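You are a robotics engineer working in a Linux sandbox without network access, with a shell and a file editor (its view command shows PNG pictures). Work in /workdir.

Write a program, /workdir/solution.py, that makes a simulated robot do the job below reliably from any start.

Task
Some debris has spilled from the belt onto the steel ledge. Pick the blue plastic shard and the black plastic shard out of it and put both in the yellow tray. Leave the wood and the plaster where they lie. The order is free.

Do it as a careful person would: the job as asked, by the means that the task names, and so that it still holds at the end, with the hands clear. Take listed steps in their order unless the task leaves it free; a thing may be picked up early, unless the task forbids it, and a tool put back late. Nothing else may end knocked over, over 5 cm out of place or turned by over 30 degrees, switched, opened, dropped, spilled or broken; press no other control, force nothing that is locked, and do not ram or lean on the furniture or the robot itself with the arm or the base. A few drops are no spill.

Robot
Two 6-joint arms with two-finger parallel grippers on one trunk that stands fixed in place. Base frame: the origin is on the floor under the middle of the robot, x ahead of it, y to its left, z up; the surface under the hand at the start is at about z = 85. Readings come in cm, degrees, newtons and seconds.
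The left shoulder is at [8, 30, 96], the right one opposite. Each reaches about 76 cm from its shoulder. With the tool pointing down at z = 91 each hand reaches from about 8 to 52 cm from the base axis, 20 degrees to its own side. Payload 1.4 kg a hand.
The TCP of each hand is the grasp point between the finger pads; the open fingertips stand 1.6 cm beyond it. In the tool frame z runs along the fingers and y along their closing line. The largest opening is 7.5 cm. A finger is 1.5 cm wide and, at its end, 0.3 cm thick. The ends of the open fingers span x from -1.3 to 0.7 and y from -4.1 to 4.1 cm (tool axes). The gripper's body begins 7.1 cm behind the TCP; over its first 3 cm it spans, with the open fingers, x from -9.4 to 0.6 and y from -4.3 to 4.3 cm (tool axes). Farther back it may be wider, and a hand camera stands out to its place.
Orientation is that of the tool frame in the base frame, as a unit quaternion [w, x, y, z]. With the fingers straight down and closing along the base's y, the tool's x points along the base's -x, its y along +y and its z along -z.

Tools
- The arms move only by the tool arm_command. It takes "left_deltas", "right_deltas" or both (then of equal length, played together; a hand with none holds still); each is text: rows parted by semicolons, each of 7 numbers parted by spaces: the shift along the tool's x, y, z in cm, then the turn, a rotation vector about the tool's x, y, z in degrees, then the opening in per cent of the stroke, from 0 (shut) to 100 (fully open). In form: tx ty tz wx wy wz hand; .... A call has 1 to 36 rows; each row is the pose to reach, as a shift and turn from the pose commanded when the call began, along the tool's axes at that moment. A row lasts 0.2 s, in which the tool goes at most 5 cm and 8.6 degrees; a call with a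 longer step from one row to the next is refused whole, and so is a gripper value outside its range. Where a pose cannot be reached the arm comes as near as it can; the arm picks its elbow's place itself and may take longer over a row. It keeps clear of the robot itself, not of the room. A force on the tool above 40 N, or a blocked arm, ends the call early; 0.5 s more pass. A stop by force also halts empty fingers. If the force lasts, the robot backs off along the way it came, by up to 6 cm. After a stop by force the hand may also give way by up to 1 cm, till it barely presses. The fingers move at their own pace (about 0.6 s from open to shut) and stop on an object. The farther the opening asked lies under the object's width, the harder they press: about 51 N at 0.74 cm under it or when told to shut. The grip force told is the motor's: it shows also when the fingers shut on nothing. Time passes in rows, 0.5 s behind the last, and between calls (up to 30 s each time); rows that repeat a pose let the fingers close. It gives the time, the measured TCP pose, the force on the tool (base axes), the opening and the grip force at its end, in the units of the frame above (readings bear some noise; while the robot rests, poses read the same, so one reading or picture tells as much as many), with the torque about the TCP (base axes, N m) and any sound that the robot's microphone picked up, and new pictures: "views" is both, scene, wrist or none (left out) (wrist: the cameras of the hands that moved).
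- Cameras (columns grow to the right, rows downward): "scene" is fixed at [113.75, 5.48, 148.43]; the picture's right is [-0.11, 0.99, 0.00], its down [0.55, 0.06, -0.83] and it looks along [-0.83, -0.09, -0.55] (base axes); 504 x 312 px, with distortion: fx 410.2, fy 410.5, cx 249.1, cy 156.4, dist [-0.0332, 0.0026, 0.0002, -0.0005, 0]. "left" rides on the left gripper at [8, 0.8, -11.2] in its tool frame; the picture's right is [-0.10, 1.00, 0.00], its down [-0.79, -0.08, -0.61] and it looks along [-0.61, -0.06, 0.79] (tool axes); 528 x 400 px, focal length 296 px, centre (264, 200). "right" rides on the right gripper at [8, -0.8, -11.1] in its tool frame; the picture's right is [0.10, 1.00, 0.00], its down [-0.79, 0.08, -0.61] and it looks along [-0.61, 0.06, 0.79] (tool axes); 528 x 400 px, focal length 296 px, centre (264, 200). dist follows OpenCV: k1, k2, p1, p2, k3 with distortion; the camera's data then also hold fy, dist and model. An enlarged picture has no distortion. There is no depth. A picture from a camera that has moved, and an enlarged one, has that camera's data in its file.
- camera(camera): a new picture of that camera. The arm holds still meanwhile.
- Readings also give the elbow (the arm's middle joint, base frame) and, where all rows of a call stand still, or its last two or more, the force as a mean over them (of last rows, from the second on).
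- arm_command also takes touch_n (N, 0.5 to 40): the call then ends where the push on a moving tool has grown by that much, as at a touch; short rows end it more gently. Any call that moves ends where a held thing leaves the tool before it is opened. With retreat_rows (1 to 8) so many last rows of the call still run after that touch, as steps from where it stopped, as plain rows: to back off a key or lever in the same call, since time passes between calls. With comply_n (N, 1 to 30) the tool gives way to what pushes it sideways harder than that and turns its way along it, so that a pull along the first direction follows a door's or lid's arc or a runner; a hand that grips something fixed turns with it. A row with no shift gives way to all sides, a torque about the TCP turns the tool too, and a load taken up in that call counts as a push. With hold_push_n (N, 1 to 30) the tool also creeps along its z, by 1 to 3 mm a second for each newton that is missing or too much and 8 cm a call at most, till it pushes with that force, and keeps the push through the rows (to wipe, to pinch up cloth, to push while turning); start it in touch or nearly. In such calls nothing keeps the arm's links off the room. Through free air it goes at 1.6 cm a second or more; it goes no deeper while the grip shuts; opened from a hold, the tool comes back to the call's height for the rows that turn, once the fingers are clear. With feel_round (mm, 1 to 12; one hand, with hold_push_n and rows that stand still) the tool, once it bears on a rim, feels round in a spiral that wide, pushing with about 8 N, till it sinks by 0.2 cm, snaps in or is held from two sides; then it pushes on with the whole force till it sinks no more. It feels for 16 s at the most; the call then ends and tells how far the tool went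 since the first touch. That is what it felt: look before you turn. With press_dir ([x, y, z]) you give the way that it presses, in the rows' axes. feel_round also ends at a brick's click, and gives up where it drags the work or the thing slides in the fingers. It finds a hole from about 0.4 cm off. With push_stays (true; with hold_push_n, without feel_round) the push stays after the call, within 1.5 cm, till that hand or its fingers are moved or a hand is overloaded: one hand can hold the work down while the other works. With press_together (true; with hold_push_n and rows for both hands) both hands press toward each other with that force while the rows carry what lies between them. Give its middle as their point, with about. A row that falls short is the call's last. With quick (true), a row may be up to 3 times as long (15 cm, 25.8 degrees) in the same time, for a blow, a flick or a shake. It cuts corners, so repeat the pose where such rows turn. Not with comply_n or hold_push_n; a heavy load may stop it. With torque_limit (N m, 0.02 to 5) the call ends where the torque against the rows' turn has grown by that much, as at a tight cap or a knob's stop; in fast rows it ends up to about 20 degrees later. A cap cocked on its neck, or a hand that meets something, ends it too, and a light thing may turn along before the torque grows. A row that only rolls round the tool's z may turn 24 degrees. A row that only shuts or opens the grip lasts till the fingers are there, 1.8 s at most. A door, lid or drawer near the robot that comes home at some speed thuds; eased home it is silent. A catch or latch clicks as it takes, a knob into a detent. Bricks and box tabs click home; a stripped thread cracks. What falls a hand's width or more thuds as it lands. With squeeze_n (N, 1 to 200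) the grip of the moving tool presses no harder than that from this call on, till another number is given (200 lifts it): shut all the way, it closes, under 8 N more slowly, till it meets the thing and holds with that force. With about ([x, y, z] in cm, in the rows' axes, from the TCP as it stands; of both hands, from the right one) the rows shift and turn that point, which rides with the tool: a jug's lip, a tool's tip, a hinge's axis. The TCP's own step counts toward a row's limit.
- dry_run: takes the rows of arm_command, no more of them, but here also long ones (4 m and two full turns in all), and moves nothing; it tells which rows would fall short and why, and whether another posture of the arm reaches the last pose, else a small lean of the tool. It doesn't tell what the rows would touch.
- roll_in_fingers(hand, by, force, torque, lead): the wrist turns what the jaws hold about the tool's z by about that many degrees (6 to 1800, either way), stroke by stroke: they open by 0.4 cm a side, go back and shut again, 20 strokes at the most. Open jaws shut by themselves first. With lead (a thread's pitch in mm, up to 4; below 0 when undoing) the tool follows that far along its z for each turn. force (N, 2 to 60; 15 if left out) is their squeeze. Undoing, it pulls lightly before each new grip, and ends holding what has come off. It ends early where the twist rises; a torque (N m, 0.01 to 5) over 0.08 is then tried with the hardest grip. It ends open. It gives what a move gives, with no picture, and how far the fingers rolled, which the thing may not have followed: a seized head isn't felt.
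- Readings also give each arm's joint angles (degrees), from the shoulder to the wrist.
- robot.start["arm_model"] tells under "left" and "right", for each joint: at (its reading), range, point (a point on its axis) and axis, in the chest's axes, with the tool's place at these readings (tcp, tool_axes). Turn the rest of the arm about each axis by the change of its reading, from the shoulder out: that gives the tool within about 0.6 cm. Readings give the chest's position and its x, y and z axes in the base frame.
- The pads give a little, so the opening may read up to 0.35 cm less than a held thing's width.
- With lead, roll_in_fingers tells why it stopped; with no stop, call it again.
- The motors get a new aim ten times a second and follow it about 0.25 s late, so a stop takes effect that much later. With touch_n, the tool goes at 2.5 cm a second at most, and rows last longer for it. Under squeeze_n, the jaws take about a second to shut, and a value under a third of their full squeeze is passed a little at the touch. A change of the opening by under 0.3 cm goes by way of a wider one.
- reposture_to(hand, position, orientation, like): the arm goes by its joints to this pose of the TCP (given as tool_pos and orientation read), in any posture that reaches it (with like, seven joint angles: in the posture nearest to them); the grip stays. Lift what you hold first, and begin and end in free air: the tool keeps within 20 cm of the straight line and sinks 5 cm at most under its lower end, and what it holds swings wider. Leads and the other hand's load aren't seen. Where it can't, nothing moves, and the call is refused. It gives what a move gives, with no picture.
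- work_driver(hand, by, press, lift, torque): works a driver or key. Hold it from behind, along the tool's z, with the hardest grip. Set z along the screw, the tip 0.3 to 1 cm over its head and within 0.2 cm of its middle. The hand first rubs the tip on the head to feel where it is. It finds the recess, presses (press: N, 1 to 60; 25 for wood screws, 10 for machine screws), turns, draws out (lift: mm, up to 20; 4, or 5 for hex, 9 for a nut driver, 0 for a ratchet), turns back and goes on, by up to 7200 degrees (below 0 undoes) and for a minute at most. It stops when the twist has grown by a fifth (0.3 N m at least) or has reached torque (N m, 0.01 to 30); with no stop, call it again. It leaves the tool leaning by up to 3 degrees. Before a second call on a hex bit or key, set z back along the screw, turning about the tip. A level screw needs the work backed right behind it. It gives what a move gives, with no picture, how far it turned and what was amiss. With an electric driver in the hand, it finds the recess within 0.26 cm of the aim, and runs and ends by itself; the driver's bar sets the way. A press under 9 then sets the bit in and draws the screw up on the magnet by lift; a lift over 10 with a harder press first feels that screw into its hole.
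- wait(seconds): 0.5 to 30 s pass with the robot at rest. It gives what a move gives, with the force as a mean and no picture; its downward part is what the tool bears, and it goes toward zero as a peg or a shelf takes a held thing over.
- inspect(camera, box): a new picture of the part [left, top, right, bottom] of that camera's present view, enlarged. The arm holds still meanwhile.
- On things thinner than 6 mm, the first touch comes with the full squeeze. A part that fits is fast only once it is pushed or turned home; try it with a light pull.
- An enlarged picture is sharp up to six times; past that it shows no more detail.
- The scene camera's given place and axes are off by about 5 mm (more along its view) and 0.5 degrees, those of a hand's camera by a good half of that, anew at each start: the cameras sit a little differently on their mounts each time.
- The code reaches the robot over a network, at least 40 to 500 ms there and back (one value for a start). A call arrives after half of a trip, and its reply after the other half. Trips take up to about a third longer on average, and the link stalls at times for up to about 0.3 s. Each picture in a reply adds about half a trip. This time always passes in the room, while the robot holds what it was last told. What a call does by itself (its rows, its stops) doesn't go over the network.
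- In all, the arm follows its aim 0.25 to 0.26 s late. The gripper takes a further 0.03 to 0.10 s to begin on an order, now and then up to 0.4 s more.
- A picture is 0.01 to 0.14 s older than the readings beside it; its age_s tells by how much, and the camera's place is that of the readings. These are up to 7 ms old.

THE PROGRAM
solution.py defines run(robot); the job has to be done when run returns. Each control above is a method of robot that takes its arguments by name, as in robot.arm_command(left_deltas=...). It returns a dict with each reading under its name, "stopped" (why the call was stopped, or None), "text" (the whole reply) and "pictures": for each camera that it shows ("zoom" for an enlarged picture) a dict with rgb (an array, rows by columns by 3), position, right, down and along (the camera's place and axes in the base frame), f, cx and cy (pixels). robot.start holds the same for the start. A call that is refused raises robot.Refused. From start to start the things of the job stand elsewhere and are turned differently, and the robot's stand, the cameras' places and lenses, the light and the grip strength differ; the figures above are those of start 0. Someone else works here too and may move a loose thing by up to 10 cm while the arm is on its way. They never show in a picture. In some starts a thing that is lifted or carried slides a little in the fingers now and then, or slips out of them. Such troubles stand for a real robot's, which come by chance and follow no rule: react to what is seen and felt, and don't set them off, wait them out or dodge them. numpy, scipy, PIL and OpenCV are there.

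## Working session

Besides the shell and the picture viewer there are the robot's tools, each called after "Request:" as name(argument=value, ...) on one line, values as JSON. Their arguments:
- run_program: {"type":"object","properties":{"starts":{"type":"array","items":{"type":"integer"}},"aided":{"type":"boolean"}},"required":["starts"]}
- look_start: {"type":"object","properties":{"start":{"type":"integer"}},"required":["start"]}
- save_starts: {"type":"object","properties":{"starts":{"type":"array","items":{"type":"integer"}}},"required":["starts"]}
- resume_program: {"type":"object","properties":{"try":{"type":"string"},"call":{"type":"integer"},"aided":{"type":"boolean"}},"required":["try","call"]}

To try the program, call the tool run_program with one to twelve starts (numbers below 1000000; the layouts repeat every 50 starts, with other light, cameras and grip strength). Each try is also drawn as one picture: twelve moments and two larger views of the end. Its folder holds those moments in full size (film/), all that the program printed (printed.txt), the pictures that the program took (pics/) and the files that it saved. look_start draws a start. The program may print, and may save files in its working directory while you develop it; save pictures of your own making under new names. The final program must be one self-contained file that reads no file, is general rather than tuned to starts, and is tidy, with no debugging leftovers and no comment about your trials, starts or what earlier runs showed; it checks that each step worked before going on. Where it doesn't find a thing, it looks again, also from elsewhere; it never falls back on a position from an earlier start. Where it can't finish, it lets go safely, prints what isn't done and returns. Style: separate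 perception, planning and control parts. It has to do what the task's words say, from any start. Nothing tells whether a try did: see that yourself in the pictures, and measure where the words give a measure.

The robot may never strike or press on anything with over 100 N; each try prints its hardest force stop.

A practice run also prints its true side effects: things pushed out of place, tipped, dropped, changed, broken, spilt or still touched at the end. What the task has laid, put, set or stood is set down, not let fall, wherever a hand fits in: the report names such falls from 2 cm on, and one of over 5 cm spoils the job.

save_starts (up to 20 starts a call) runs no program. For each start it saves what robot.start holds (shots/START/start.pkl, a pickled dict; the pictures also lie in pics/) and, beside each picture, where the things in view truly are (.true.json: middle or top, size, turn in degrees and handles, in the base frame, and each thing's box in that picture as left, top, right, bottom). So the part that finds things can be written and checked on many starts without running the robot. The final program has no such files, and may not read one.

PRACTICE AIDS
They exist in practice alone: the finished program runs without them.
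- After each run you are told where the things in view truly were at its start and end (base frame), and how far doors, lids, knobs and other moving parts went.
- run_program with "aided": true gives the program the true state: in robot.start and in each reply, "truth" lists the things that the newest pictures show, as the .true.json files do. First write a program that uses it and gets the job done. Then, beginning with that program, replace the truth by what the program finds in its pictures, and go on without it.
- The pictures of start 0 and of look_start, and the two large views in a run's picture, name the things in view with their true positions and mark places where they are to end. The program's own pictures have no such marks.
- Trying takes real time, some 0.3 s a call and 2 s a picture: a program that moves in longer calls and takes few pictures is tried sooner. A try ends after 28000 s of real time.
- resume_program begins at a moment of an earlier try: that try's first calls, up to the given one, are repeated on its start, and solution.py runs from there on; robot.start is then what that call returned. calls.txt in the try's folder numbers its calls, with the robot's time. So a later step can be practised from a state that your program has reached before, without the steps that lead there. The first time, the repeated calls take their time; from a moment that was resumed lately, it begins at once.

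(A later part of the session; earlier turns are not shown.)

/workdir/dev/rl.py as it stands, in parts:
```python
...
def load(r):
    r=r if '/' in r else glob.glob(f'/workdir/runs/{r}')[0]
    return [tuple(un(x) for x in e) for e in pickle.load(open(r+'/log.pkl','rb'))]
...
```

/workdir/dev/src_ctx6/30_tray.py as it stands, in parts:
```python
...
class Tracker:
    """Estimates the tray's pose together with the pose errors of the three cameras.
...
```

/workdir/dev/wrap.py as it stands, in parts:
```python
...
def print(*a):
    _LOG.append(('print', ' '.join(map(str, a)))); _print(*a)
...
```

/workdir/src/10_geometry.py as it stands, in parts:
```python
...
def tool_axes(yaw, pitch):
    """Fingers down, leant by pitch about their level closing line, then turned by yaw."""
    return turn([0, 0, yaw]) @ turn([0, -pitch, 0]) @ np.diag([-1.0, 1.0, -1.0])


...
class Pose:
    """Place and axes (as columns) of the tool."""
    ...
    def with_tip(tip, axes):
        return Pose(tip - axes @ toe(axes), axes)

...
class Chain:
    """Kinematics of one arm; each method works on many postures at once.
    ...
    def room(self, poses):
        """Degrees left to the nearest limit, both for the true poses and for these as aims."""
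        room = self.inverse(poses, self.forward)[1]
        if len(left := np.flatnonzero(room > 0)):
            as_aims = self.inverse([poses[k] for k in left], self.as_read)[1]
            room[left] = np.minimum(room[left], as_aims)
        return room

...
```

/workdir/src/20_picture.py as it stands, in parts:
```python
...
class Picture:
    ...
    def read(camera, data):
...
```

Request:
run_program(starts=[28,23,22,25], aided=true)

```text
start 28: the program ran to its end; ended at 422 s after 189 calls; force stops 0; side effects: none; picture: runs/027_start28/film.png
truly, at the start (base frame, cm): plastic shard middle [64.2, 35.8, 85.1], turned -82.0 degrees; plastic tray middle [47.7, 15.4, 88.7], turned -86.0 degrees; plastic shard middle [57.6, -9.2, 85.4], turned -164.0 degrees; chipboard chip middle [45.0, -20.8, 85.4], turned -90.0 degrees; pine stick middle [44.0, 46.0, 85.4], turned -50.0 degrees; plywood chip middle [59.0, -23.9, 85.6], turned -90.0 degrees; small plasterboard piece middle [59.0, 49.0, 85.4], turned -90.0 degrees; pine splinter middle [75.7, 32.8, 85.3], turned -48.0 degrees; pine splinter middle [75.8, 25.0, 85.3], turned -34.0 degrees; pine splinter middle [76.2, 38.8, 85.2], turned -66.0 degrees; pine splinter middle [80.4, 43.0, 85.2], turned -38.0 degrees; plaster lump middle [77.4, 9.2, 85.6], turned -47.0 degrees; weathered offcut middle [78.9, -11.8, 85.7], turned -136.0 degrees; pine splinter middle [74.9, 55.7, 85.2], turned -90.0 degrees; plaster lump middle [79.1, -11.0, 86.9], turned -62.0 degrees
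truly, at the end (base frame, cm): plastic shard middle [43.6, 23.7, 85.5], turned 173.0 degrees; plastic tray middle [47.6, 17.0, 88.7], turned -88.0 degrees; plastic shard middle [44.7, 8.8, 85.8], turned -160.0 degrees; pine stick middle [44.0, 46.0, 85.4], turned -50.0 degrees; chipboard chip middle [45.0, -20.8, 85.4], turned -90.0 degrees; small plasterboard piece middle [59.0, 49.0, 85.4], turned -90.0 degrees; plywood chip middle [59.0, -23.9, 85.6], turned -90.0 degrees; pine splinter middle [64.4, 34.8, 85.2], turned -76.0 degrees; chipboard chip middle [74.8, -43.8, 86.8], turned -130.0 degrees
the black shard lies in the tray
the blue shard lies in the tray

start 23: the program ran to its end; ended at 328 s after 121 calls; force stops 0; side effects: none; picture: runs/027_start23/film.png
truly, at the start (base frame, cm): plastic shard middle [49.8, 29.5, 85.1], turned -74.0 degrees; plastic tray middle [52.9, 5.9, 88.7], turned 93.0 degrees; plastic shard middle [59.4, -28.2, 85.4], turned -59.0 degrees; chipboard chip middle [50.0, -25.8, 85.4], turned -90.0 degrees; pine stick middle [49.0, 41.0, 85.4], turned -50.0 degrees; plywood chip middle [64.0, -28.9, 85.6], turned -90.0 degrees; pine splinter middle [50.0, 27.4, 85.5], turned -81.0 degrees; small plasterboard piece middle [64.0, 44.0, 85.4], turned -90.0 degrees; weathered splinter middle [82.0, -34.3, 86.5], turned -117.0 degrees; chipboard chip middle [79.8, -48.8, 86.8], turned -130.0 degrees
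truly, at the end (base frame, cm): plastic shard middle [48.0, 14.4, 85.5], turned 164.0 degrees; plastic tray middle [52.9, 5.9, 88.7], turned 93.0 degrees; plastic shard middle [50.2, -3.2, 85.8], turned 5.0 degrees; pine stick middle [49.0, 41.0, 85.4], turned -50.0 degrees; pine splinter middle [47.4, 26.3, 85.2], turned -90.0 degrees; chipboard chip middle [50.0, -25.8, 85.4], turned -90.0 degrees; small plasterboard piece middle [64.0, 44.0, 85.4], turned -90.0 degrees; plywood chip middle [64.0, -28.9, 85.6], turned -90.0 degrees
truly, parts that move: emergency stop slides from 0 (shut) to 8 (open) mm: 0 at the start, 0 to 0 on the way, 0 at the end
black shard: it is not to be seen
the black shard lies in the tray
the blue shard lies in the tray

start 22: the program ran to its end; ended at 621 s after 242 calls; force stops 0; side effects: none; picture: runs/027_start22/film.png
truly, at the start (base frame, cm): plastic shard middle [42.4, 35.4, 85.1], turned 1.0 degrees; plastic tray middle [49.8, 13.6, 88.7], turned -4.0 degrees; plastic shard middle [52.4, -23.1, 85.4], turned -127.0 degrees; pine stick middle [44.0, 46.0, 85.4], turned -50.0 degrees; pine splinter middle [44.4, 35.1, 85.5], turned -6.0 degrees; chipboard chip middle [45.0, -20.8, 85.4], turned -90.0 degrees; plywood chip middle [59.0, -23.9, 85.6], turned -90.0 degrees; small plasterboard piece middle [59.0, 49.0, 85.4], turned -90.0 degrees; pine splinter middle [76.2, 38.8, 85.2], turned -66.0 degrees; pine splinter middle [75.7, 32.8, 85.3], turned -48.0 degrees; pine splinter middle [74.9, 55.7, 85.2], turned -90.0 degrees; pine splinter middle [75.8, 25.0, 85.3], turned -34.0 degrees; pine splinter middle [80.4, 43.0, 85.2], turned -38.0 degrees; weathered offcut middle [78.9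, -11.8, 85.7], turned -136.0 degrees
truly, at the end (base frame, cm): plastic shard middle [43.8, 16.1, 85.5], turned -14.0 degrees; plastic tray middle [49.8, 13.5, 88.7], turned -4.0 degrees; plastic shard middle [40.1, 8.2, 85.8], turned -98.0 degrees; pine stick middle [44.0, 46.0, 85.4], turned -50.0 degrees; pine splinter middle [46.0, 33.4, 85.2], turned -8.0 degrees; chipboard chip middle [45.0, -20.8, 85.4], turned -90.0 degrees; small plasterboard piece middle [59.0, 49.0, 85.4], turned -90.0 degrees; plywood chip middle [59.0, -23.9, 85.6], turned -90.0 degrees
the black shard lies in the tray
the blue shard lies in the tray

start 25: the program ran to its end; ended at 439 s after 175 calls; force stops 0; side effects: none; picture: runs/027_start25/film.png
truly, at the start (base frame, cm): plastic shard middle [67.4, 29.9, 85.1], turned -14.0 degrees; plastic tray middle [64.6, 3.8, 88.7], turned 1.0 degrees; plastic shard middle [65.8, -19.3, 85.4], turned -31.0 degrees; chipboard chip middle [60.0, -25.8, 85.4], turned -90.0 degrees; pine stick middle [59.0, 41.0, 85.4], turned -50.0 degrees; plywood chip middle [74.0, -28.9, 85.6], turned -90.0 degrees; small plasterboard piece middle [74.0, 44.0, 85.4], turned -90.0 degrees
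truly, at the end (base frame, cm): plastic shard middle [56.0, 28.2, 85.1], turned -14.0 degrees; plastic tray middle [64.6, 3.8, 88.7], turned 1.0 degrees; plastic shard middle [56.7, -0.7, 85.8], turned 3.0 degrees; pine stick middle [59.0, 41.0, 85.4], turned -50.0 degrees; small plasterboard piece middle [74.0, 44.0, 85.4], turned -90.0 degrees; chipboard chip middle [60.0, -25.8, 85.4], turned -90.0 degrees; pine splinter middle [90.7, 27.8, 85.3], turned -48.0 degrees; pine splinter middle [90.8, 20.0, 85.3], turned -34.0 degrees; pine splinter middle [89.9, 50.7, 85.2], turned -90.0 degrees; pine splinter middle [95.4, 38.0, 85.2], turned -38.0 degrees
blue shard: there is no way to get at it
blue shard: there is no way to get at it
blue shard: there is no way to get at it
blue shard: there is no way to get at it
blue shard: there is no way to get at it
blue shard: there is no way to get at it
Traceback (most recent call last):
  File "solution.py", line 1588, in attempt
    step(*arguments)
    ~~~~^^^^^^^^^^^^
  File "solution.py", line 1616, in advance
    raise Setback("there is no way to get at it")
<run_path>.Setback: there is no way to get at it

During handling of the above exception, another exception occurred:

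Traceback (most recent call last):
  File "solution.py", line 1876, in run
    try: _run(_Proxy(robot))
         ~~~~^^^^^^^^^^^^^^^
  File "solution.py", line 1829, in run
    Job(robot).run()
    ~~~~~~~~~~~~~~^^
  File "solution.py", line 1577, in run
    self.attempt(f"{kind.colour} shard", self.advance, kind)
    ~~~~~~~~~~~~^^^^^^^^^^^^^^^^^^^^^^^^^^^^^^^^^^^^^^^^^^^^
  File "solution.py", line 1591, in attempt
    self.free_hands()
    ~~~~~~~~~~~~~~~^^
  File "solution.py", line 1872, in _fh
    if s.bad > 5: raise RuntimeError('dev: too many setbacks')
                  ^^^^^^^^^^^^^^^^^^^^^^^^^^^^^^^^^^^^^^^^^^^^
RuntimeError: dev: too many setbacks
```

```bash
cd /workdir; python3 dev/sum.py 027; python3 dev/rl.py 027_start25 55 175 | grep -v "lower\|refind\|track<" | cut -c1-230
```

```text
027_start22 SS |17 r black y48p8c1...w1.6w1.6w1.6w1.6 |47 l slide y-0p-0c6... |63 l slide y-0p-0c6... |80 l slide y-0p-0c6... |97 l wood y15p-0c2...w1.4 |117 l slide y-0p-0c5... |132 l slide y-0p-0c5... |147 l slide y-0p-0c5... |163 l slide y-0p-0c5... |178 l slide y-0p-0c5... |194 l slide y-0p-0c5... |209 l blue y-6p-4c1...w4.5w3.4w3.4w3.4 W2.2/0 calls 242 cpu 113 wood 2.3cm -2deg tray 0.1cm 0deg
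027_start23 SS [14: black shard: it is not to be seen]SS |31 r black y-54p24c5....w1.6w1.6w1.6w1.6 |70 l wood y110p-4c4...w1.4 |89 l blue y102p4c2...w3.8w3.3w3.3w3.3 W2.8/-12 calls 121 cpu 64 wood 2.8cm -9deg tray 0.0cm 0deg
027_start25 SS |17 r slide y-0p40c10..... |45 r black y-24p30c8...w1.6w1.6w1.6w1.6 |77 l slide y-0p35c42... |95 l slide y-0p30c12..... |122 l slide y-0p24c10... |140 l wood y-10p16c32...w1.4 [160: blue shard: there is no way to get at it] [163: blue shard: there is no way to get at it] [166: blue shard: there is no way to get at it] [169: blue shard: there is no way to get at it] [172: blue shard: there is no way to get at it] [175: blue shard: there is no way to get at it] [175: ^^^^^^^^
  File "solution.py", line 1591, in attempt
    self.free_hands()
    ~~~~~~~~~~~~~~~^^
  File "solution.py", line 1872, in _fh
    if s.bad > 5: raise RuntimeError('dev: too many setbacks')
                  ^^^^^^^^^^^^^^^^^^^^^^^^^^^^^^^^^^^^^^^^^^^^
RuntimeError: dev: too many setbacks
] calls 175 cpu 136 wood 2.7cm -4deg tray 0.0cm 0deg
027_start28 SS |17 r black y12p24c3....w1.6w1.6w1.6w1.5 |62 l slide y-30p40c16.... |85 l wood y120p-25c50...w1.4 |108 l slide y-45p40c11.... |132 l slide y-30p35c8.... |156 l blue y102p-0c6...w3.1w3.1w3.1w3.1 W1.1/12 calls 189 cpu 94 wood 1.1cm 13deg tray 1.6cm -2deg
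55 151s play<glide<shift r tip [ 62.95 -19.77  85.18] lag [-0.25 -0.17 -0.14] [-0.4  0.8 -0. ] w 3.83 F 4.4    blue[67.4, 29.9, 85.1]-14 tray[64.6, 3.8, 88.7]1 black[62.9, -20.0, 85.4]-34
56 152s play<rest<track r tip [ 62.95 -19.77  85.18] lag [-0.25 -0.17 -0.14] [-0.4  0.8 -0. ] w 3.83 F 4.1   
57 154s play<glide<shift r tip [ 62.94 -19.8   85.13] lag [-0.25 -0.21  0.5 ] [-0.6  0.5 -0.1] w 3.83 F 4.6   
58 157s play<set_fingers<grip r tip [ 63.17 -19.83  85.12] lag [-0.03 -0.23  0.5 ] [-0.4 -0.4 -0.1] w 1.59 F 0.3    black[63.2, -20.1, 85.5]-22
59 158s play<set_fingers<grip r tip [ 63.17 -19.83  85.12] lag [-0.03 -0.23  0.5 ] [-0.4 -0.4 -0.1] w 1.59 F 0.5   
60 160s play<set_fingers<grip r tip [ 63.17 -19.83  85.12] lag [-0.03 -0.23  0.5 ] [-0.4 -0.4 -0.1] w 1.59 F 1.5   
61 161s play<set_fingers<grip r tip [ 63.21 -19.79  85.12] lag [ 0.01 -0.19  0.5 ] [-0.4 -0.4 -0.1] w 1.57 F 0.5    black[63.3, -20.0, 85.5]-22
62 163s play<glide<shift r tip [ 63.27 -19.78  89.8 ] lag [ 0.07 -0.18  0.68] [-0.3 -0.6 -0.2] w 1.57 F -3.0    black[63.2, -20.0, 90.1]-22 tilt1
63 168s play<follow<go r tip [54.76 -1.02 95.39] lag [-0.08 -0.2  -0.71] [-0.5  0.9 -0.6] w 1.57 F 1.3    black[55.6, -1.7, 95.4]2 tilt6 wood[69.3, 29.0, 85.5]-21
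64 169s play<rest<put_in_tray r tip [54.75 -1.02 95.39] lag [-0.09 -0.2  -0.71] [-0.5  0.9 -0.6] w 1.57 F 2.0   
65 171s play<follow<go r tip [54.84 -0.88 89.21] lag [-0.   -0.06  0.41] [ 0.2 -0.5 -0.5] w 1.57 F -1.8    black[56.2, -1.0, 89.8]3 tilt1
66 174s play<glide<shift r tip [55.15 -0.76 85.23] lag [ 0.31  0.07 -0.05] [-0.  -0.1 -0.5] w 1.57 F 2.6    black[56.4, -0.9, 85.9]3 tilt1
67 175s play<glide<shift r tip [55.25 -0.63 85.23] lag [0.41 0.2  0.3 ] [ 0.3 -0.5 -0.3] w 1.57 F 3.7    black[56.6, -0.8, 85.9]3
68 176s play<glide<shift r tip [55.38 -0.6  85.18] lag [0.54 0.22 0.6 ] [ 0.3 -0.9 -0.5] w 1.57 F 4.1    black[56.7, -0.7, 85.8]3
69 178s play<set_fingers<set_down r tip [55.41 -0.55 85.2 ] lag [0.56 0.27 0.62] [ 0.7 -1.4 -0.3] w 2.48 F 1.9   
70 180s play<glide<shift r tip [54.96 -0.75 89.77] lag [0.11 0.07 0.57] [ 0.5 -1.  -0.2] w 2.48 F 0.8   
71 183s play<follow<go r tip [52.08 -2.1  92.11] lag [-0.14  0.23 -0.66] [-0.6  0.8 -0.4] w 0.55 F 0.3   
72 184s play<rest<look_from r tip [52.1  -2.13 92.09] lag [-0.12  0.2  -0.68] [-0.6  0.8 -0.4] w 0.55 F 1.7   
   study black (array([56.23, -0.51]), array([4.2, 1.7]), 1.1, False)
74 193s play<follow<go r tip [ 33.03 -41.95 101.23] lag [ 0.22  0.05 -0.06] [-0.2 -0.1 -0.1] w 0.55 F 2.5   
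75 198s play<follow<go l tip [61.41 29.93 93.18] lag [-0.39  0.13  0.42] [-0.   0.4 -0.6] w 0.4 F -2.5   
76 198s play<rest<look_from l tip [61.42 29.92 93.19] lag [-0.38  0.12  0.43] [-0.   0.4 -0.6] w 0.4 F -2.2   
   study blue (array([66.7 , 30.12]), array([6.7, 3.3]), 1.2, True)
   GRASP [66.57 29.91 85.3 ] y-0p35 op 0.5 SLIDE[-5.9 -0. ] cost 41.7 state [63.5  3.9  1.7  3.2  1.7 -2.1 -0.4 -0.  -0.1  5.6 -0.1 -1.2 -0.1 -0.5 -0.8]
78 209s play<follow<go l tip [66.38 29.91 89.28] lag [-0.18 -0.    0.48] [ 0.3 -0.2 -0.3] w 0.4 F 2.1   
79 210s play<rest<track l tip [66.38 29.91 89.24] lag [-0.19 -0.    0.44] [ 0.3 -0.2 -0.2] w 0.4 F 1.9   
80 214s play<glide<hop l tip [65.84 30.33 87.3 ] lag [-0.2   0.11  0.  ] [-0.1  0.2 -0.2] w 0.4 F 0.6   
81 215s play<rest<track l tip [65.84 30.33 87.3 ] lag [-0.2   0.11  0.  ] [-0.1  0.2 -0.2] w 0.4 F 0.5   
82 218s play<glide<hop l tip [66.16 30.06 87.75] lag [0.09 0.1  0.45] [ 0.1 -0.1 -0.1] w 0.4 F 2.1   
83 221s play<glide<hop l tip [65.62 30.   86.76] lag [-0.16  0.03 -0.54] [ 0.2  0.8 -0.1] w 0.4 F 0.7   
84 224s play<glide<hop l tip [65.97 30.11 86.8 ] lag [-0.05  0.07 -0.5 ] [ 0.2  0.6 -0.2] w 0.4 F 0.0   
85 226s play<glide<shift l tip [65.96 30.13 85.88] lag [-0.06  0.09 -0.33] [ 0.2  0.6 -0.2] w 0.4 F 0.0   
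86 227s play<glide<shift l tip [65.96 30.13 85.34] lag [-0.06  0.09 -0.52] [ 0.2  0.6 -0.2] w 0.4 F 0.9    blue[67.5, 29.9, 85.1]-14
87 228s play<glide<shift l tip [66.08 30.11 85.31] lag [ 0.05  0.07 -0.2 ] [ 0.1  0.4 -0.3] w 0.4 F 0.8   
88 230s play<glide<shift l tip [66.28 30.11 85.32] lag [0.26 0.07 0.17] [ 0.1 -0.5 -0.3] w 0.4 F 2.0    blue[67.7, 29.9, 85.1]-14 wood[69.6, 29.1, 85.5]-21
89 230s play<rest<track l tip [66.28 30.11 85.32] lag [0.26 0.07 0.17] [ 0.1 -0.5 -0.3] w 0.4 F 0.6   
90 232s play<glide<shift l tip [66.54 30.13 85.26] lag [0.52 0.09 0.81] [ 0.1 -1.5 -0.3] w 0.4 F 3.3    blue[67.9, 29.9, 85.1]-14 wood[69.8, 29.0, 85.5]-21
91 236s play<glide<shift l tip [61.34 30.17 85.22] lag [1.17 0.13 0.77] [ 0.1 -2.6 -0.2] w 0.4 F 1.3    blue[64.3, 29.9, 85.1]-14 wood[66.0, 28.9, 85.5]-23
92 238s play<glide<shift l tip [59.93 30.12 88.2 ] lag [-0.24  0.08 -1.02] [ 0.1  0.9 -0.1] w 0.4 F -2.8    blue[63.7, 29.9, 85.1]-14 wood[65.5, 28.9, 85.5]-24
93 240s play<follow<go l tip [58.11 30.22 92.59] lag [-0.15 -0.09 -0.18] [-0.2  0.1  0.2] w 0.4 F -2.3   
94 241s play<rest<look_from l tip [58.11 30.21 92.6 ] lag [-0.15 -0.1  -0.17] [-0.2  0.1  0.2] w 0.4 F -1.6   
   study blue (array([62.67, 30.02]), array([7.4, 3.3]), 0.3, True)
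   GRASP [62.46 30.48 85.3 ] y-0p30 op 0.5 SLIDE[-6.3 -0. ] cost 11.6 state [63.4  4.   1.7  3.2  1.5 -2.  -0.4 -0.1 -0.4  5.6 -0.1 -1.2 -0.2 -0.5 -0.8]
96 252s play<follow<go l tip [62.26 30.16 89.06] lag [-0.21 -0.31  0.27] [-0.1 -0.   0.1] w 0.4 F 0.1   
97 254s play<rest<track l tip [62.26 30.16 89.06] lag [-0.21 -0.31  0.27] [-0.2 -0.   0.2] w 0.4 F -0.5   
98 257s play<glide<hop l tip [62.9  31.31 87.78] lag [-0.02  0.2   0.48] [ 0.2 -0.1 -0.3] w 0.4 F 1.6   
99 258s play<rest<track l tip [62.9  31.31 87.78] lag [-0.02  0.2   0.48] [ 0.2 -0.1 -0.3] w 0.4 F 0.9   
100 262s play<glide<hop l tip [62.72 30.34 87.35] lag [-0.06  0.07  0.05] [ 0.1  0.4 -0.3] w 0.4 F 1.0   
101 263s play<glide<shift l tip [62.81 30.33 85.92] lag [0.03 0.06 0.27] [ 0.1  0.1 -0.3] w 0.4 F 1.2   
102 264s play<glide<shift l tip [62.83 30.31 85.59] lag [0.05 0.04 0.29] [ 0.1 -0.1 -0.3] w 0.4 F 2.1   
103 266s play<glide<shift l tip [63.08 30.35 85.54] lag [0.29 0.09 0.59] [ 0.2 -0.5 -0.1] w 0.4 F 3.1    blue[63.9, 29.9, 85.1]-14 wood[65.6, 28.9, 85.5]-24
104 267s play<glide<shift l tip [63.15 30.33 85.53] lag [0.37 0.07 0.93] [ 0.2 -0.9 -0.1] w 0.4 F 2.7    blue[64.0, 29.9, 85.1]-14 wood[65.7, 28.9, 85.5]-24
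105 268s play<rest<track l tip [63.15 30.33 85.53] lag [0.37 0.07 0.93] [ 0.2 -0.9 -0.1] w 0.4 F 2.5   
106 272s play<glide<hop l tip [62.2  30.66 87.31] lag [-0.1   0.21 -0.22] [ 0.1  0.5 -0.4] w 0.4 F 1.0    blue[63.9, 29.9, 85.1]-14 wood[65.6, 28.9, 85.5]-24
107 273s play<glide<shift l tip [62.09 30.54 85.71] lag [-0.2   0.09 -0.44] [ 0.1  0.8 -0.4] w 0.4 F 1.2   
108 275s play<glide<shift l tip [62.18 30.52 85.56] lag [-0.11  0.07 -0.24] [ 0.1  0.4 -0.4] w 0.4 F 0.6   
109 276s play<glide<shift l tip [62.38 30.53 85.54] lag [0.09 0.08 0.09] [ 0.1 -0.2 -0.4] w 0.4 F 2.1    blue[64.1, 29.9, 85.1]-14 wood[65.8, 28.9, 85.5]-24
110 277s play<rest<track l tip [62.38 30.52 85.54] lag [0.09 0.07 0.09] [ 0.1 -0.2 -0.4] w 0.4 F 2.0   
111 281s play<glide<hop l tip [62.5  30.55 87.37] lag [-0.25  0.13 -0.17] [ 0.   0.8 -0.3] w 0.4 F 1.3   
112 282s play<glide<shift l tip [62.64 30.48 86.27] lag [-0.12  0.06  0.16] [ 0.   0.4 -0.3] w 0.4 F 1.6   
113 283s play<glide<shift l tip [62.52 30.49 85.74] lag [-0.24  0.07 -0.02] [ 0.   0.6 -0.3] w 0.4 F 0.6   
114 285s play<glide<shift l tip [62.72 30.46 85.75] lag [-0.03  0.04  0.34] [ 0.   0.2 -0.3] w 0.4 F 1.3   
115 286s play<glide<shift l tip [62.82 30.46 85.55] lag [0.06 0.04 0.49] [ 0.1 -0.  -0.4] w 0.4 F 3.1    blue[64.2, 29.9, 85.1]-14 wood[65.9, 28.9, 85.5]-24
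116 287s play<rest<track l tip [62.82 30.46 85.55] lag [0.06 0.04 0.49] [ 0.1 -0.  -0.4] w 0.4 F 2.0   
117 288s play<glide<shift l tip [63.13 30.52 85.53] lag [0.37 0.1  1.17] [ 0.1 -1.  -0.3] w 0.4 F 4.0    blue[64.5, 29.9, 85.1]-14 wood[66.2, 28.9, 85.5]-23
118 292s play<glide<shift l tip [58.08 30.47 85.49] lag [1.63 0.06 1.13] [ 0.2 -3.3 -0.2] w 0.4 F 2.2    blue[60.3, 29.8, 85.1]-14 wood[62.1, 28.9, 85.5]-23
119 294s play<glide<shift l tip [56.07 30.33 88.48] lag [-0.39 -0.09 -1.02] [ 0.   1.3 -0.3] w 0.4 F -1.6    blue[59.5, 29.8, 85.1]-14 wood[61.3, 28.8, 85.5]-24
120 298s play<follow<go l tip [56.33 30.13 93.57] lag [0.02 0.08 0.37] [-0.1 -0.6  0.1] w 0.4 F -2.5   
121 298s play<rest<look_from l tip [56.33 30.12 93.57] lag [0.02 0.07 0.37] [-0.1 -0.6  0.1] w 0.4 F -2.4   
   study blue (array([58.68, 29.92]), array([7.5, 3.3]), 0.4, True)
   GRASP [58.71 30.74 85.3 ] y-0p24 op 0.5 SLIDE[-5.9 -2.2] cost 10.0 state [63.3  4.   1.7  3.2  1.7 -2.1 -0.4 -0.1 -0.4  5.6 -0.1 -1.2 -0.3 -0.5 -0.8]
123 311s play<follow<go l tip [58.68 30.5  88.95] lag [-0.03 -0.23  0.15] [0.  0.2 0.1] w 0.4 F 1.5   
124 312s play<rest<track l tip [58.68 30.51 88.94] lag [-0.03 -0.22  0.14] [0.  0.2 0.1] w 0.4 F 0.9   
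125 316s play<glide<hop l tip [58.81 31.41 87.9 ] lag [0.06 0.12 0.6 ] [ 0.2 -0.4 -0.1] w 0.4 F 2.3   
126 317s play<rest<track l tip [58.8  31.4  87.89] lag [0.05 0.11 0.59] [ 0.2 -0.4 -0.1] w 0.4 F 2.0   
127 320s play<glide<hop l tip [58.39 30.67 87.17] lag [-0.22 -0.04 -0.13] [-0.1  0.4 -0.5] w 0.4 F 0.8   
128 323s play<glide<hop l tip [59.02 30.94 87.6 ] lag [0.13 0.07 0.3 ] [ 0.1 -0.2 -0.2] w 0.4 F 1.2   
129 327s play<glide<hop l tip [58.46 30.75 87.02] lag [-0.07 -0.   -0.28] [ 0.1  0.5 -0.3] w 0.4 F 0.8   
130 328s play<glide<shift l tip [58.37 30.77 85.88] lag [-0.16  0.02 -0.1 ] [ 0.1  0.5 -0.3] w 0.4 F 0.7   
131 329s play<glide<shift l tip [58.36 30.78 85.38] lag [-0.17  0.03 -0.25] [ 0.1  0.4 -0.3] w 0.4 F 1.4   
132 330s play<glide<shift l tip [58.42 30.87 85.31] lag [-0.1   0.12  0.03] [ 0.1  0.3 -0.3] w 0.4 F 4.3    blue[59.6, 29.8, 85.1]-14
133 332s play<glide<shift l tip [58.44 30.89 85.28] lag [-0.08  0.14  0.35] [ 0.1  0.3 -0.3] w 0.4 F 3.8    wood[61.4, 28.8, 85.5]-24
134 332s play<rest<track l tip [58.46 30.88 85.31] lag [-0.07  0.13  0.38] [ 0.1  0.2 -0.3] w 0.4 F 4.0   
135 334s play<glide<shift l tip [58.53 30.85 85.25] lag [-0.    0.1   1.02] [ 0.1 -0.  -0.1] w 0.4 F 6.3    blue[59.7, 29.8, 85.1]-14
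136 338s play<glide<shift l tip [54.33 29.03 85.25] lag [1.72 0.42 1.02] [ 0.5 -3.5  0. ] w 0.4 F 3.2    blue[56.7, 28.6, 85.1]-14 wood[58.3, 27.5, 85.5]-26
137 340s play<glide<shift l tip [52.32 28.77 88.28] lag [-0.3   0.16 -0.97] [ 0.4  1.  -0.1] w 0.4 F -1.9    blue[55.9, 28.6, 85.1]-14 wood[57.5, 27.4, 85.5]-28
138 342s play<follow<go l tip [52.09 28.54 93.57] lag [-0.15  0.15  0.38] [ 0.2 -0.5  0.1] w 0.4 F -3.7   
139 343s play<rest<look_from l tip [52.1  28.54 93.59] lag [-0.14  0.15  0.4 ] [ 0.2 -0.5  0.1] w 0.4 F -2.4   
   study blue (array([54.35, 28.81]), array([7.5, 3.3]), 0.9, True)
   GRASP [55.96 27.54 85.3 ] y-10p16 op 2.6  cost 32.1 state [63.3  4.   1.7  3.   1.8 -2.1 -0.4 -0.1 -0.4  5.6 -0.1 -1.2 -0.3 -0.5 -0.8]
141 356s play<follow<go l tip [56.01 27.75 89.34] lag [0.05 0.21 0.54] [ 0.3 -0.8  0.6] w 2.63 F -1.6   
142 357s play<rest<track l tip [56.02 27.74 89.37] lag [0.06 0.2  0.57] [ 0.3 -0.8  0.6] w 2.63 F 0.4   
143 361s play<glide<hop l tip [56.47 27.55 87.18] lag [-0.1   0.22 -0.13] [ 0.2  0.3 -0.1] w 2.63 F 0.6   
144 362s play<rest<track l tip [56.47 27.55 87.18] lag [-0.1   0.22 -0.13] [ 0.2  0.3 -0.1] w 2.63 F 1.5   
145 366s play<glide<hop l tip [56.65 27.57 86.79] lag [-0.21  0.22 -0.51] [-0.1  0.8 -0.1] w 2.63 F 0.3   
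146 367s play<glide<shift l tip [56.65 27.56 85.7 ] lag [-0.21  0.21 -0.5 ] [-0.1  0.8 -0.1] w 2.63 F 0.8   
147 368s play<glide<shift l tip [56.57 27.55 85.3 ] lag [-0.28  0.2  -0.55] [-0.1  1.  -0.1] w 2.63 F -0.2   
148 369s play<glide<shift l tip [56.62 27.54 85.27] lag [-0.23  0.19 -0.23] [-0.1  0.9 -0.1] w 2.63 F 3.1   
149 371s play<glide<shift l tip [56.65 27.51 85.24] lag [-0.2   0.16  0.09] [ 0.   0.6 -0. ] w 2.63 F 4.0    blue[56.0, 28.6, 85.1]-14
150 372s play<rest<track l tip [56.65 27.51 85.24] lag [-0.2   0.16  0.09] [ 0.   0.6 -0. ] w 2.63 F 3.5   
151 379s play<set_fingers<grip l tip [56.85 27.53 85.23] lag [-0.01  0.17  0.08] [ 0.3  0.  -0.1] w 1.39 F 0.2    blue[56.0, 28.2, 85.1]-14 wood[57.7, 27.4, 85.5]-30
152 384s play<glide<hop l tip [65.51 29.04 85.43] lag [-0.43  0.09 -0.49] [ 0.2  1.2 -0.6] w 1.39 F 0.1    wood[66.2, 28.9, 85.5]-25 tilt14
153 386s play<glide<shift l tip [65.65 29.08 85.4 ] lag [-0.29  0.12 -0.43] [ 0.1  0.8 -0.5] w 1.39 F -1.2    wood[66.4, 28.9, 85.5]-25 tilt14
154 387s play<glide<shift l tip [65.78 29.03 85.45] lag [-0.16  0.07 -0.04] [ 0.2  0.5 -0.6] w 1.39 F 0.9    wood[66.5, 28.8, 85.5]-25 tilt14
155 388s play<glide<shift l tip [65.87 29.01 85.38] lag [-0.07  0.06  0.25] [ 0.2  0.2 -0.5] w 1.39 F 2.4    wood[66.6, 28.8, 85.4]-25 tilt13
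156 390s play<set_fingers<set_down l tip [65.85 28.98 85.37] lag [-0.09  0.02  0.24] [ 0.1  0.2 -0.4] w 2.26 F 0.5    wood[66.6, 28.8, 85.2]-25
157 392s play<glide<shift l tip [65.97 29.03 89.79] lag [0.02 0.07 0.42] [ 0.  -0.4 -0.3] w 2.26 F -3.4   
158 395s play<follow<go l tip [52.67 29.01 92.81] lag [ 0.08  0.2  -0.38] [ 0.   0.6 -0.5] w 0.54 F 1.2   
159 396s play<rest<look_from l tip [52.6  29.01 92.72] lag [ 0.01  0.2  -0.47] [ 0.   0.7 -0.5] w 0.54 F 1.4   
   study blue (array([54.99, 28.55]), array([7.6, 3.4]), 1.0, False)
   ('print', 'blue shard: there is no way to get at it')
161 405s play<follow<go l tip [53.25 28.81 93.78] lag [0.02 0.25 0.59] [ 0.2 -0.7 -0.1] w 0.54 F -1.6   
162 406s play<rest<look_from l tip [53.26 28.81 93.79] lag [0.03 0.25 0.6 ] [ 0.2 -0.7 -0.1] w 0.54 F -2.3   
   study blue (array([54.92, 28.42]), array([7.5, 3.4]), 1.0, False)
   ('print', 'blue shard: there is no way to get at it')
164 413s play<follow<go l tip [53.34 28.56 93.21] lag [0.18 0.15 0.01] [-0.  -0.  -0.1] w 0.54 F 1.7   
165 414s play<rest<look_from l tip [53.33 28.56 93.21] lag [0.17 0.15 0.01] [-0.  -0.  -0.1] w 0.54 F 0.5   
   study blue (array([54.89, 28.44]), array([7.5, 3.3]), 1.0, False)
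   ('print', 'blue shard: there is no way to get at it')
167 421s play<follow<go l tip [53.25 28.48 93.14] lag [ 0.12  0.04 -0.05] [ 0.1  0.1 -0.2] w 0.54 F 1.4   
168 422s play<rest<look_from l tip [53.25 28.48 93.14] lag [ 0.12  0.04 -0.05] [ 0.1  0.1 -0.2] w 0.54 F 2.2   
   study blue (array([54.88, 28.47]), array([7.5, 3.4]), 1.0, False)
   ('print', 'blue shard: there is no way to get at it')
170 428s play<follow<go l tip [53.12 28.46 93.24] lag [-0.   -0.01  0.04] [ 0.2  0.1 -0.4] w 0.54 F 0.2   
171 429s play<rest<look_from l tip [53.12 28.46 93.24] lag [-0.   -0.01  0.04] [ 0.2  0.1 -0.4] w 0.54 F -1.0   
   study blue (array([54.87, 28.52]), array([7.5, 3.4]), 1.0, False)
   ('print', 'blue shard: there is no way to get at it')
173 437s play<follow<go l tip [53.12 28.5  93.25] lag [ 0.02 -0.02  0.06] [ 0.2  0.2 -0.2] w 0.54 F 2.0   
174 438s play<rest<look_from l tip [53.12 28.5  93.25] lag [ 0.02 -0.02  0.06] [ 0.2  0.2 -0.2] w 0.54 F 1.0   
   study blue (array([54.97, 28.51]), array([7.5, 3.4]), 1.0, False)
   ('print', 'blue shard: there is no way to get at it')
   ('print', 'Traceback (most recent call last):\n  File "solution.py", line 1588, in attempt\n    step(*arguments)\n    ~~~~^^^^^^^^^^^^\n  File "solution.py", line 1616, in advance\n    raise Setback("there is no way to get at i
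   ('cpu', 136.111767724)
```

View /workdir/runs/027_start25/film.png

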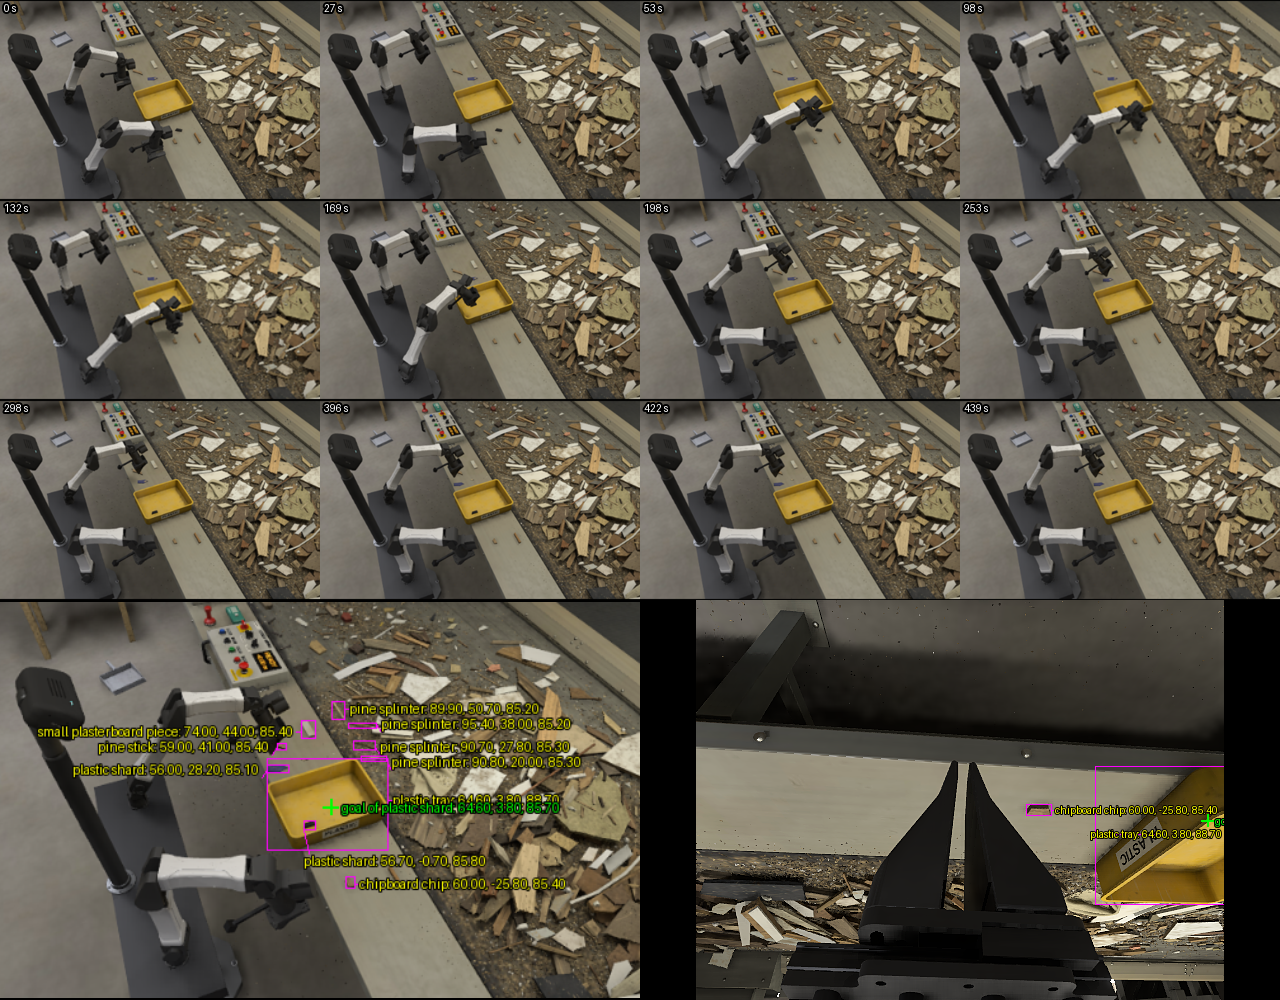

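```bash
cd /workdir; cat dev/t17.py; cat dev/logm.py | head -60; python3 dev/rl.py 027_start25 159 160 >/dev/null; python3 - <<'E'
import json,glob,os
for s in range(20):
    f=glob.glob(f'shots/{s}/**/*scene*.true.json',recursive=True)
    t=json.load(open(f[0]))
    t=t if isinstance(t,list) else t.get('things',t)
    print(s,[ (x['name'],x.get('middle')) for x in t if x['name'] in('plastic shard','plywood chip')][:3])
E
```

```text
# planner on logged sightings: simulate the steps
__name__='x'; exec(open('/workdir/dev/rl.py').read())
def yp(p): return f"y{np.degrees(np.arctan2(-p.axes[0,1],p.axes[1,1])):.0f}p{np.degrees(np.arcsin(-p.axes[2,0])):.0f}r{np.degrees(np.arcsin(p.axes[2,1])):.0f}"
def dense(P): return rim_of(hull(P),20)[0]
def simulate(pl,sh):
    out=''; first=sh; t0=time.time()
    for n in range(8):
        g=pl.landing(sh)
        if g is None: return out+' NONE'
        if g.slide is not None:
            out+=f' SLIDE{g.slide.round(0)}{yp(g.pose)}c{g.cost:.0f}'; sh=replace(sh,outline=sh.outline+.75*g.slide,wood=None if sh.wood is None else sh.wood+.75*g.slide)
        elif sh.wood is not None:
            try: r=pl.wood_rest(sh,first.wood,g.pose,g.opening)
            except Setback as s: return out+f' wood {yp(g.pose)} {s}'
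            w=sh.wood+(r.tip-g.pose.tip)[:2]; out+=f' wood {yp(g.pose)}c{g.cost:.0f} rest {yp(r)} off{np.linalg.norm(centroid(w)-centroid(first.wood)):.1f}'; sh=replace(sh,wood=None,clutter=np.r_[sh.clutter,dense(w)])
        else: return out+f' grasp {yp(g.pose)}c{g.cost:.0f} {time.time()-t0:.0f}s'
    return out+' LOOP'
if __name__=='x' and 't17' in sys.argv[0]:
  for r in sorted(sum((glob.glob(f'/workdir/runs/{a}*') for a in sys.argv[1:]),[])):
    L=load(r); done=set()
    for e in L:
        if e[0]=='study': last=e
        if e[0]=='>home_in' and e[1][1].kind not in done:
            h,sh,g,state=e[1]; done.add(sh.kind); p,z,s0=last[1]; k=[k for k in SHARDS if k.colour==sh.kind.colour][0]
            sh=study(p,z,find_shards(p,k,around(s0.middle,15),85,.05)[0]); ch=Chain(L[0][3],h); ch.error=state[Tracker.SLOTS[h]]
            print(r[-7:],k.colour,simulate(Planner(ch,Tray(state[:2],state[2]),[]),sh),flush=True)
import pickle,sys,numpy as np,cv2
def montage(ims,out,cols=3,scale=1):
    h=max(i.shape[0] for i in ims);w=max(i.shape[1] for i in ims)
    ims=[cv2.copyMakeBorder(i,0,h-i.shape[0],0,w-i.shape[1],0) for i in ims]
    while len(ims)%cols: ims.append(ims[0]*0)
    m=np.vstack([np.hstack(ims[k:k+cols]) for k in range(0,len(ims),cols)])
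    if scale!=1: m=cv2.resize(m,None,fx=scale,fy=scale,interpolation=cv2.INTER_AREA)
    cv2.imwrite(out,m)
if __name__=='__main__':
    log=pickle.load(open(sys.argv[1],'rb')); tags=sys.argv[2:]
    ims=[]
    for t,o in log:
        if t in tags or not tags:
            for c,p in o.get('pictures',{}).items():
                im=p['rgb'][:,:,::-1].copy(); cv2.putText(im,t,(5,20),0,0.7,(0,0,255),2); ims.append(im)
    montage(ims,'/workdir/dev/m1.png')
0 [('plastic shard', None), ('plastic shard', None), ('plywood chip', None)]
1 [('plastic shard', None), ('plastic shard', None), ('plywood chip', None)]
2 [('plastic shard', None), ('plastic shard', None), ('plywood chip', None)]
3 [('plastic shard', None), ('plastic shard', None), ('plywood chip', None)]
4 [('plastic shard', None), ('plastic shard', None), ('plywood chip', None)]
5 [('plastic shard', None), ('plastic shard', None), ('plywood chip', None)]
6 [('plastic shard', None), ('plywood chip', None)]
7 [('plastic shard', None), ('plastic shard', None), ('plywood chip', None)]
8 [('plastic shard', None), ('plastic shard', None), ('plywood chip', None)]
9 [('plastic shard', None), ('plastic shard', None), ('plywood chip', None)]
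10 [('plastic shard', None), ('plastic shard', None)]
11 [('plastic shard', None), ('plastic shard', None), ('plywood chip', None)]
12 [('plastic shard', None), ('plastic shard', None), ('plywood chip', None)]
13 [('plastic shard', None), ('plastic shard', None), ('plywood chip', None)]
14 [('plastic shard', None), ('plastic shard', None), ('plywood chip', None)]
15 [('plastic shard', None), ('plastic shard', None), ('plywood chip', None)]
16 [('plastic shard', None), ('plastic shard', None), ('plywood chip', None)]
17 [('plastic shard', None), ('plastic shard', None), ('plywood chip', None)]
18 [('plastic shard', None), ('plastic shard', None), ('plywood chip', None)]
19 [('plastic shard', None), ('plastic shard', None), ('plywood chip', None)]
```

View /workdir/dev/m1.png

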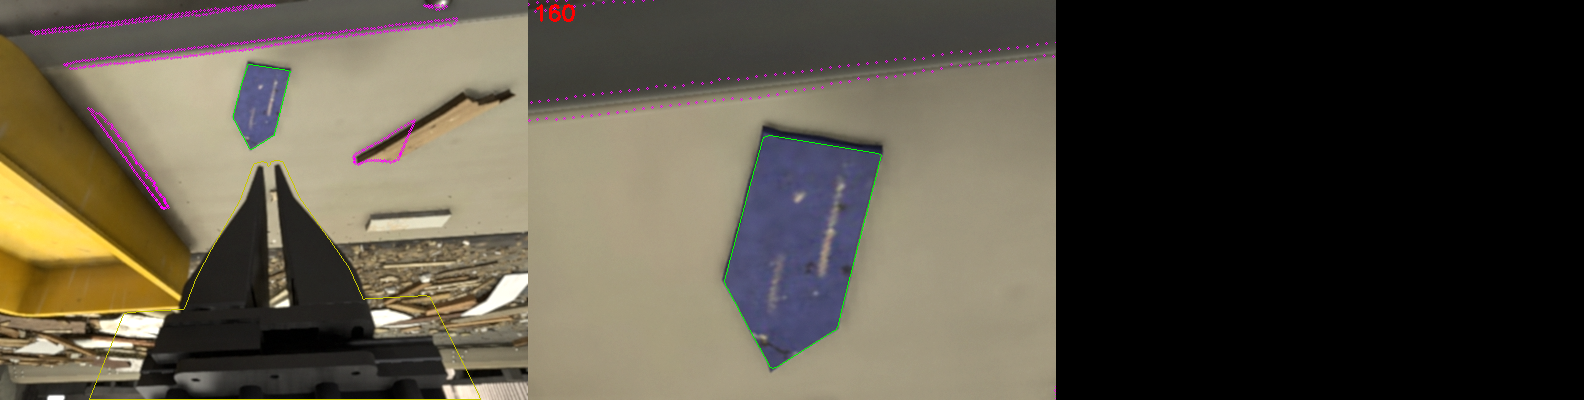

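```bash
cd /workdir; head -30 dev/rl.py; cat dev/exp_shot2.py | head -50; cat > dev/t28.py <<'E'
__name__='y'; exec(open('/workdir/dev/t17.py').read())
L=load('/workdir/runs/027_start25')
ch=Chain(L[0][3],'left'); print(np.c_[ch.low,ch.high,ch.home,ch.points,ch.axes].round(2), ch.tcp)
state=[e for e in L if e[0]=='>home_in'][-1][1][3]; ch.error=state[Tracker.SLOTS['left']]
print(ch.error)
for err in (ch.error, np.zeros(6)):
  ch.error=err
  for pitch in (0,4,8,16,24,-8,-16):
    row=[]
    for yaw in range(-150,151,30):
        xs=np.arange(40,75,.5)
        r=np.minimum(*[ch.room([Pose.with_tip(np.array([x,28.5,85+h]),tool_axes(yaw,pitch)) for x in xs]) for h in (0,3.5)])
        row.append(xs[r>2].max(initial=0))
    print(pitch,row and np.array(row))
E
python3 dev/t28.py
```

```text
# read a run log:  rl.py RUN [from to]
exec(''.join(open(f).read() for f in sorted(__import__('glob').glob('/workdir/src/[0-4]*.py'))))
import sys,pickle,glob,json,time
sys.path.insert(0,'/workdir/dev'); from logm import montage
np.set_printoptions(suppress=True,linewidth=200,legacy='1.25')
C={'Bite':Bite,'Pose':Pose,'Picture':Picture,'Sighting':Sighting,'Kind':Kind,'Landing':Landing,'Tray':Tray}
def un(v):
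    if isinstance(v,dict) and v.get('_c')=='Kind': return next(k for k in (*SHARDS,NO_SHARD) if k.colour==v['colour'])
    if isinstance(v,dict) and '_c' in v: return C[v['_c']](**{k:un(x) for k,x in v.items() if k!='_c'}) if v['_c'] in C else v
    if isinstance(v,list): return [un(x) for x in v]
    return v
def load(r):
    r=r if '/' in r else glob.glob(f'/workdir/runs/{r}')[0]
    return [tuple(un(x) for x in e) for e in pickle.load(open(r+'/log.pkl','rb'))]
def truths(o):
    T={}
    for t in o.get('truth',[]):
        if t['name']=='plastic tray': T['tray']=t
        if t['name']=='plastic shard' and t['size'][0] in(7.9,4.5): T['blue' if t['size'][0]>6 else 'black']=t
        if t['name']=='pine splinter' and t['size'][0]==2.7: T['wood']=t
    return T
def asmove(m): return None if m is None else (lambda p:m[0]+p@np.array([m[1]-m[0],(m[1]-m[0])[::-1]*[-1,1]]))
def drawn(p,sh,move=None):
    im=p.rgb[...,::-1].copy(); im=np.uint8(np.clip(im*1.25,0,255))
    cv2.drawContours(im,[c[:,None] for c in contours(p.hidden)],-1,(0,200,200),1)
    if sh is not None:
        if move is not None: sh=sh.moved(move)
        for poly,z,col in((sh.outline,sh.kind.thickness,(0,255,0)),(sh.wood,sh.kind.thickness+.4,(0,0,255))):
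            if poly is not None: cv2.polylines(im,[np.int32(p.project(at_height(poly,sh.level+z)).round())],True,col,1)
        for q in p.project(at_height(sh.clutter,sh.level+.3)): cv2.circle(im,np.int32(q),1,(255,0,255))

def run(robot):
    L = __import__('pickle').load(open('/workdir/runs/018_start107/log.pkl', 'rb'))
    class P:
        start = {**L[0][3], **robot.start}; Refused = robot.Refused
        arm_command = robot.arm_command
    arm = Arm(P, 'left'); arm.aim = arm.aim.shifted(-0.5 * UP); arm.opening = 5.0
    arm.chain.error = np.array([-0.1, -0.5, 1.8, 0, 0.1, 0])
    def blue():
        for t in arm.reply.get('truth', []):
            if t['name'] == 'plastic shard' and t['size'][0] == 7.9: return np.array(t['centre']), t['yaw']
    c0, y0 = blue(); mid = c0[:2] + spin(y0) @ [-0.4, 0]; delta = arm.pose.tip[:2] + 0.3 * spin(30)[:, 0] - mid
    print('now', arm.pose.tip.round(2), 'offset', (delta @ spin(y0)).round(2), y0)
    across = (delta @ spin(y0))[1]
    for pitch, off, skew, press in TRIALS:
        c, y = blue(); mid = c[:2] + spin(y) @ [-0.4, 0]
        if np.linalg.norm(c - c0) > 2: break
        target = biting(mid + spin(y) @ [off, across], 84.9, y + skew, pitch)
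        arm.opening = 5.0; arm.set_fingers(5.0, squeeze_n=16)
        arm.hop(target.shifted(0.8 * UP), np.zeros(3)); arm.touch_down(84.9)
        if press: arm.shift(-press * UP)
        p = arm.pose; ws = []
        for sq in (4, 16):
            arm.set_fingers(0, squeeze_n=sq); ws.append(arm.width)
        b = blue()
        print(pitch, off, skew, press, 'true pitch', np.degrees(np.arcsin(-p.axes[2, 0])).round(1), 'miss', ((p.tip - target.tip)[:2] @ spin(y)).round(1), ws, ((b[0] - c)[:2] @ spin(y)).round(1), b[1] - y)
[[-148.    173.      0.33    6.     30.     91.9     0.      0.     -1.  ]
 [ -88.    118.     26.71    8.     29.99   95.99    0.01    1.      0.  ]
 [   2.    175.     93.29   19.87   29.92  119.57    0.01    1.      0.  ]
 [ -88.     88.     59.66   44.08   29.78  112.52    0.01    1.      0.  ]
 [   2.    178.     90.44   48.08   29.76  105.14    1.     -0.01    0.01]
 [-118.    118.     -0.26   44.15   29.81  101.59   -0.01   -0.01    1.  ]] [39.82 29.95 88.46]
[ 3.03438839  1.82151657 -2.08077701 -0.41256711 -0.13630542 -0.40302557]
0 [ 0.  57.  54.5 52.5 51.  50.5 51.  53.  55.   0.   0. ]
4 [ 0.  56.  55.  53.5 53.  52.5 53.  54.  55.   0.   0. ]
8 [ 0.  53.5 55.  55.  54.5 54.5 54.5 55.  55.   0.   0. ]
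16 [ 0.   0.  55.  57.  58.  58.  58.  57.  54.5  0.   0. ]
24 [ 0.   0.  54.5 59.  61.  62.  61.  58.5 54.   0.   0. ]
-8 [ 0.  58.  54.5 50.  47.  46.  47.  50.5 55.  53.5  0. ]
-16 [ 0.  58.  54.  47.  42.  40.5 42.5 47.5 55.  59.   0. ]
0 [ 0.  57.  54.5 52.5 51.  50.5 51.  53.  55.  42.5  0. ]
4 [ 0.  56.  55.  53.5 53.  52.5 53.  54.  55.   0.   0. ]
8 [ 0.  53.5 55.  55.  54.5 54.5 54.5 55.  55.   0.   0. ]
16 [ 0.   0.  55.  57.  58.  58.  58.  57.  54.5  0.   0. ]
24 [ 0.   0.  54.5 59.  61.  62.  61.  58.5 54.   0.   0. ]
-8 [ 0.  58.5 54.5 50.  47.  46.  47.  50.5 55.  59.   0. ]
-16 [ 0.  60.  54.  47.  42.  40.5 42.5 47.5 55.  59.   0. ]
```

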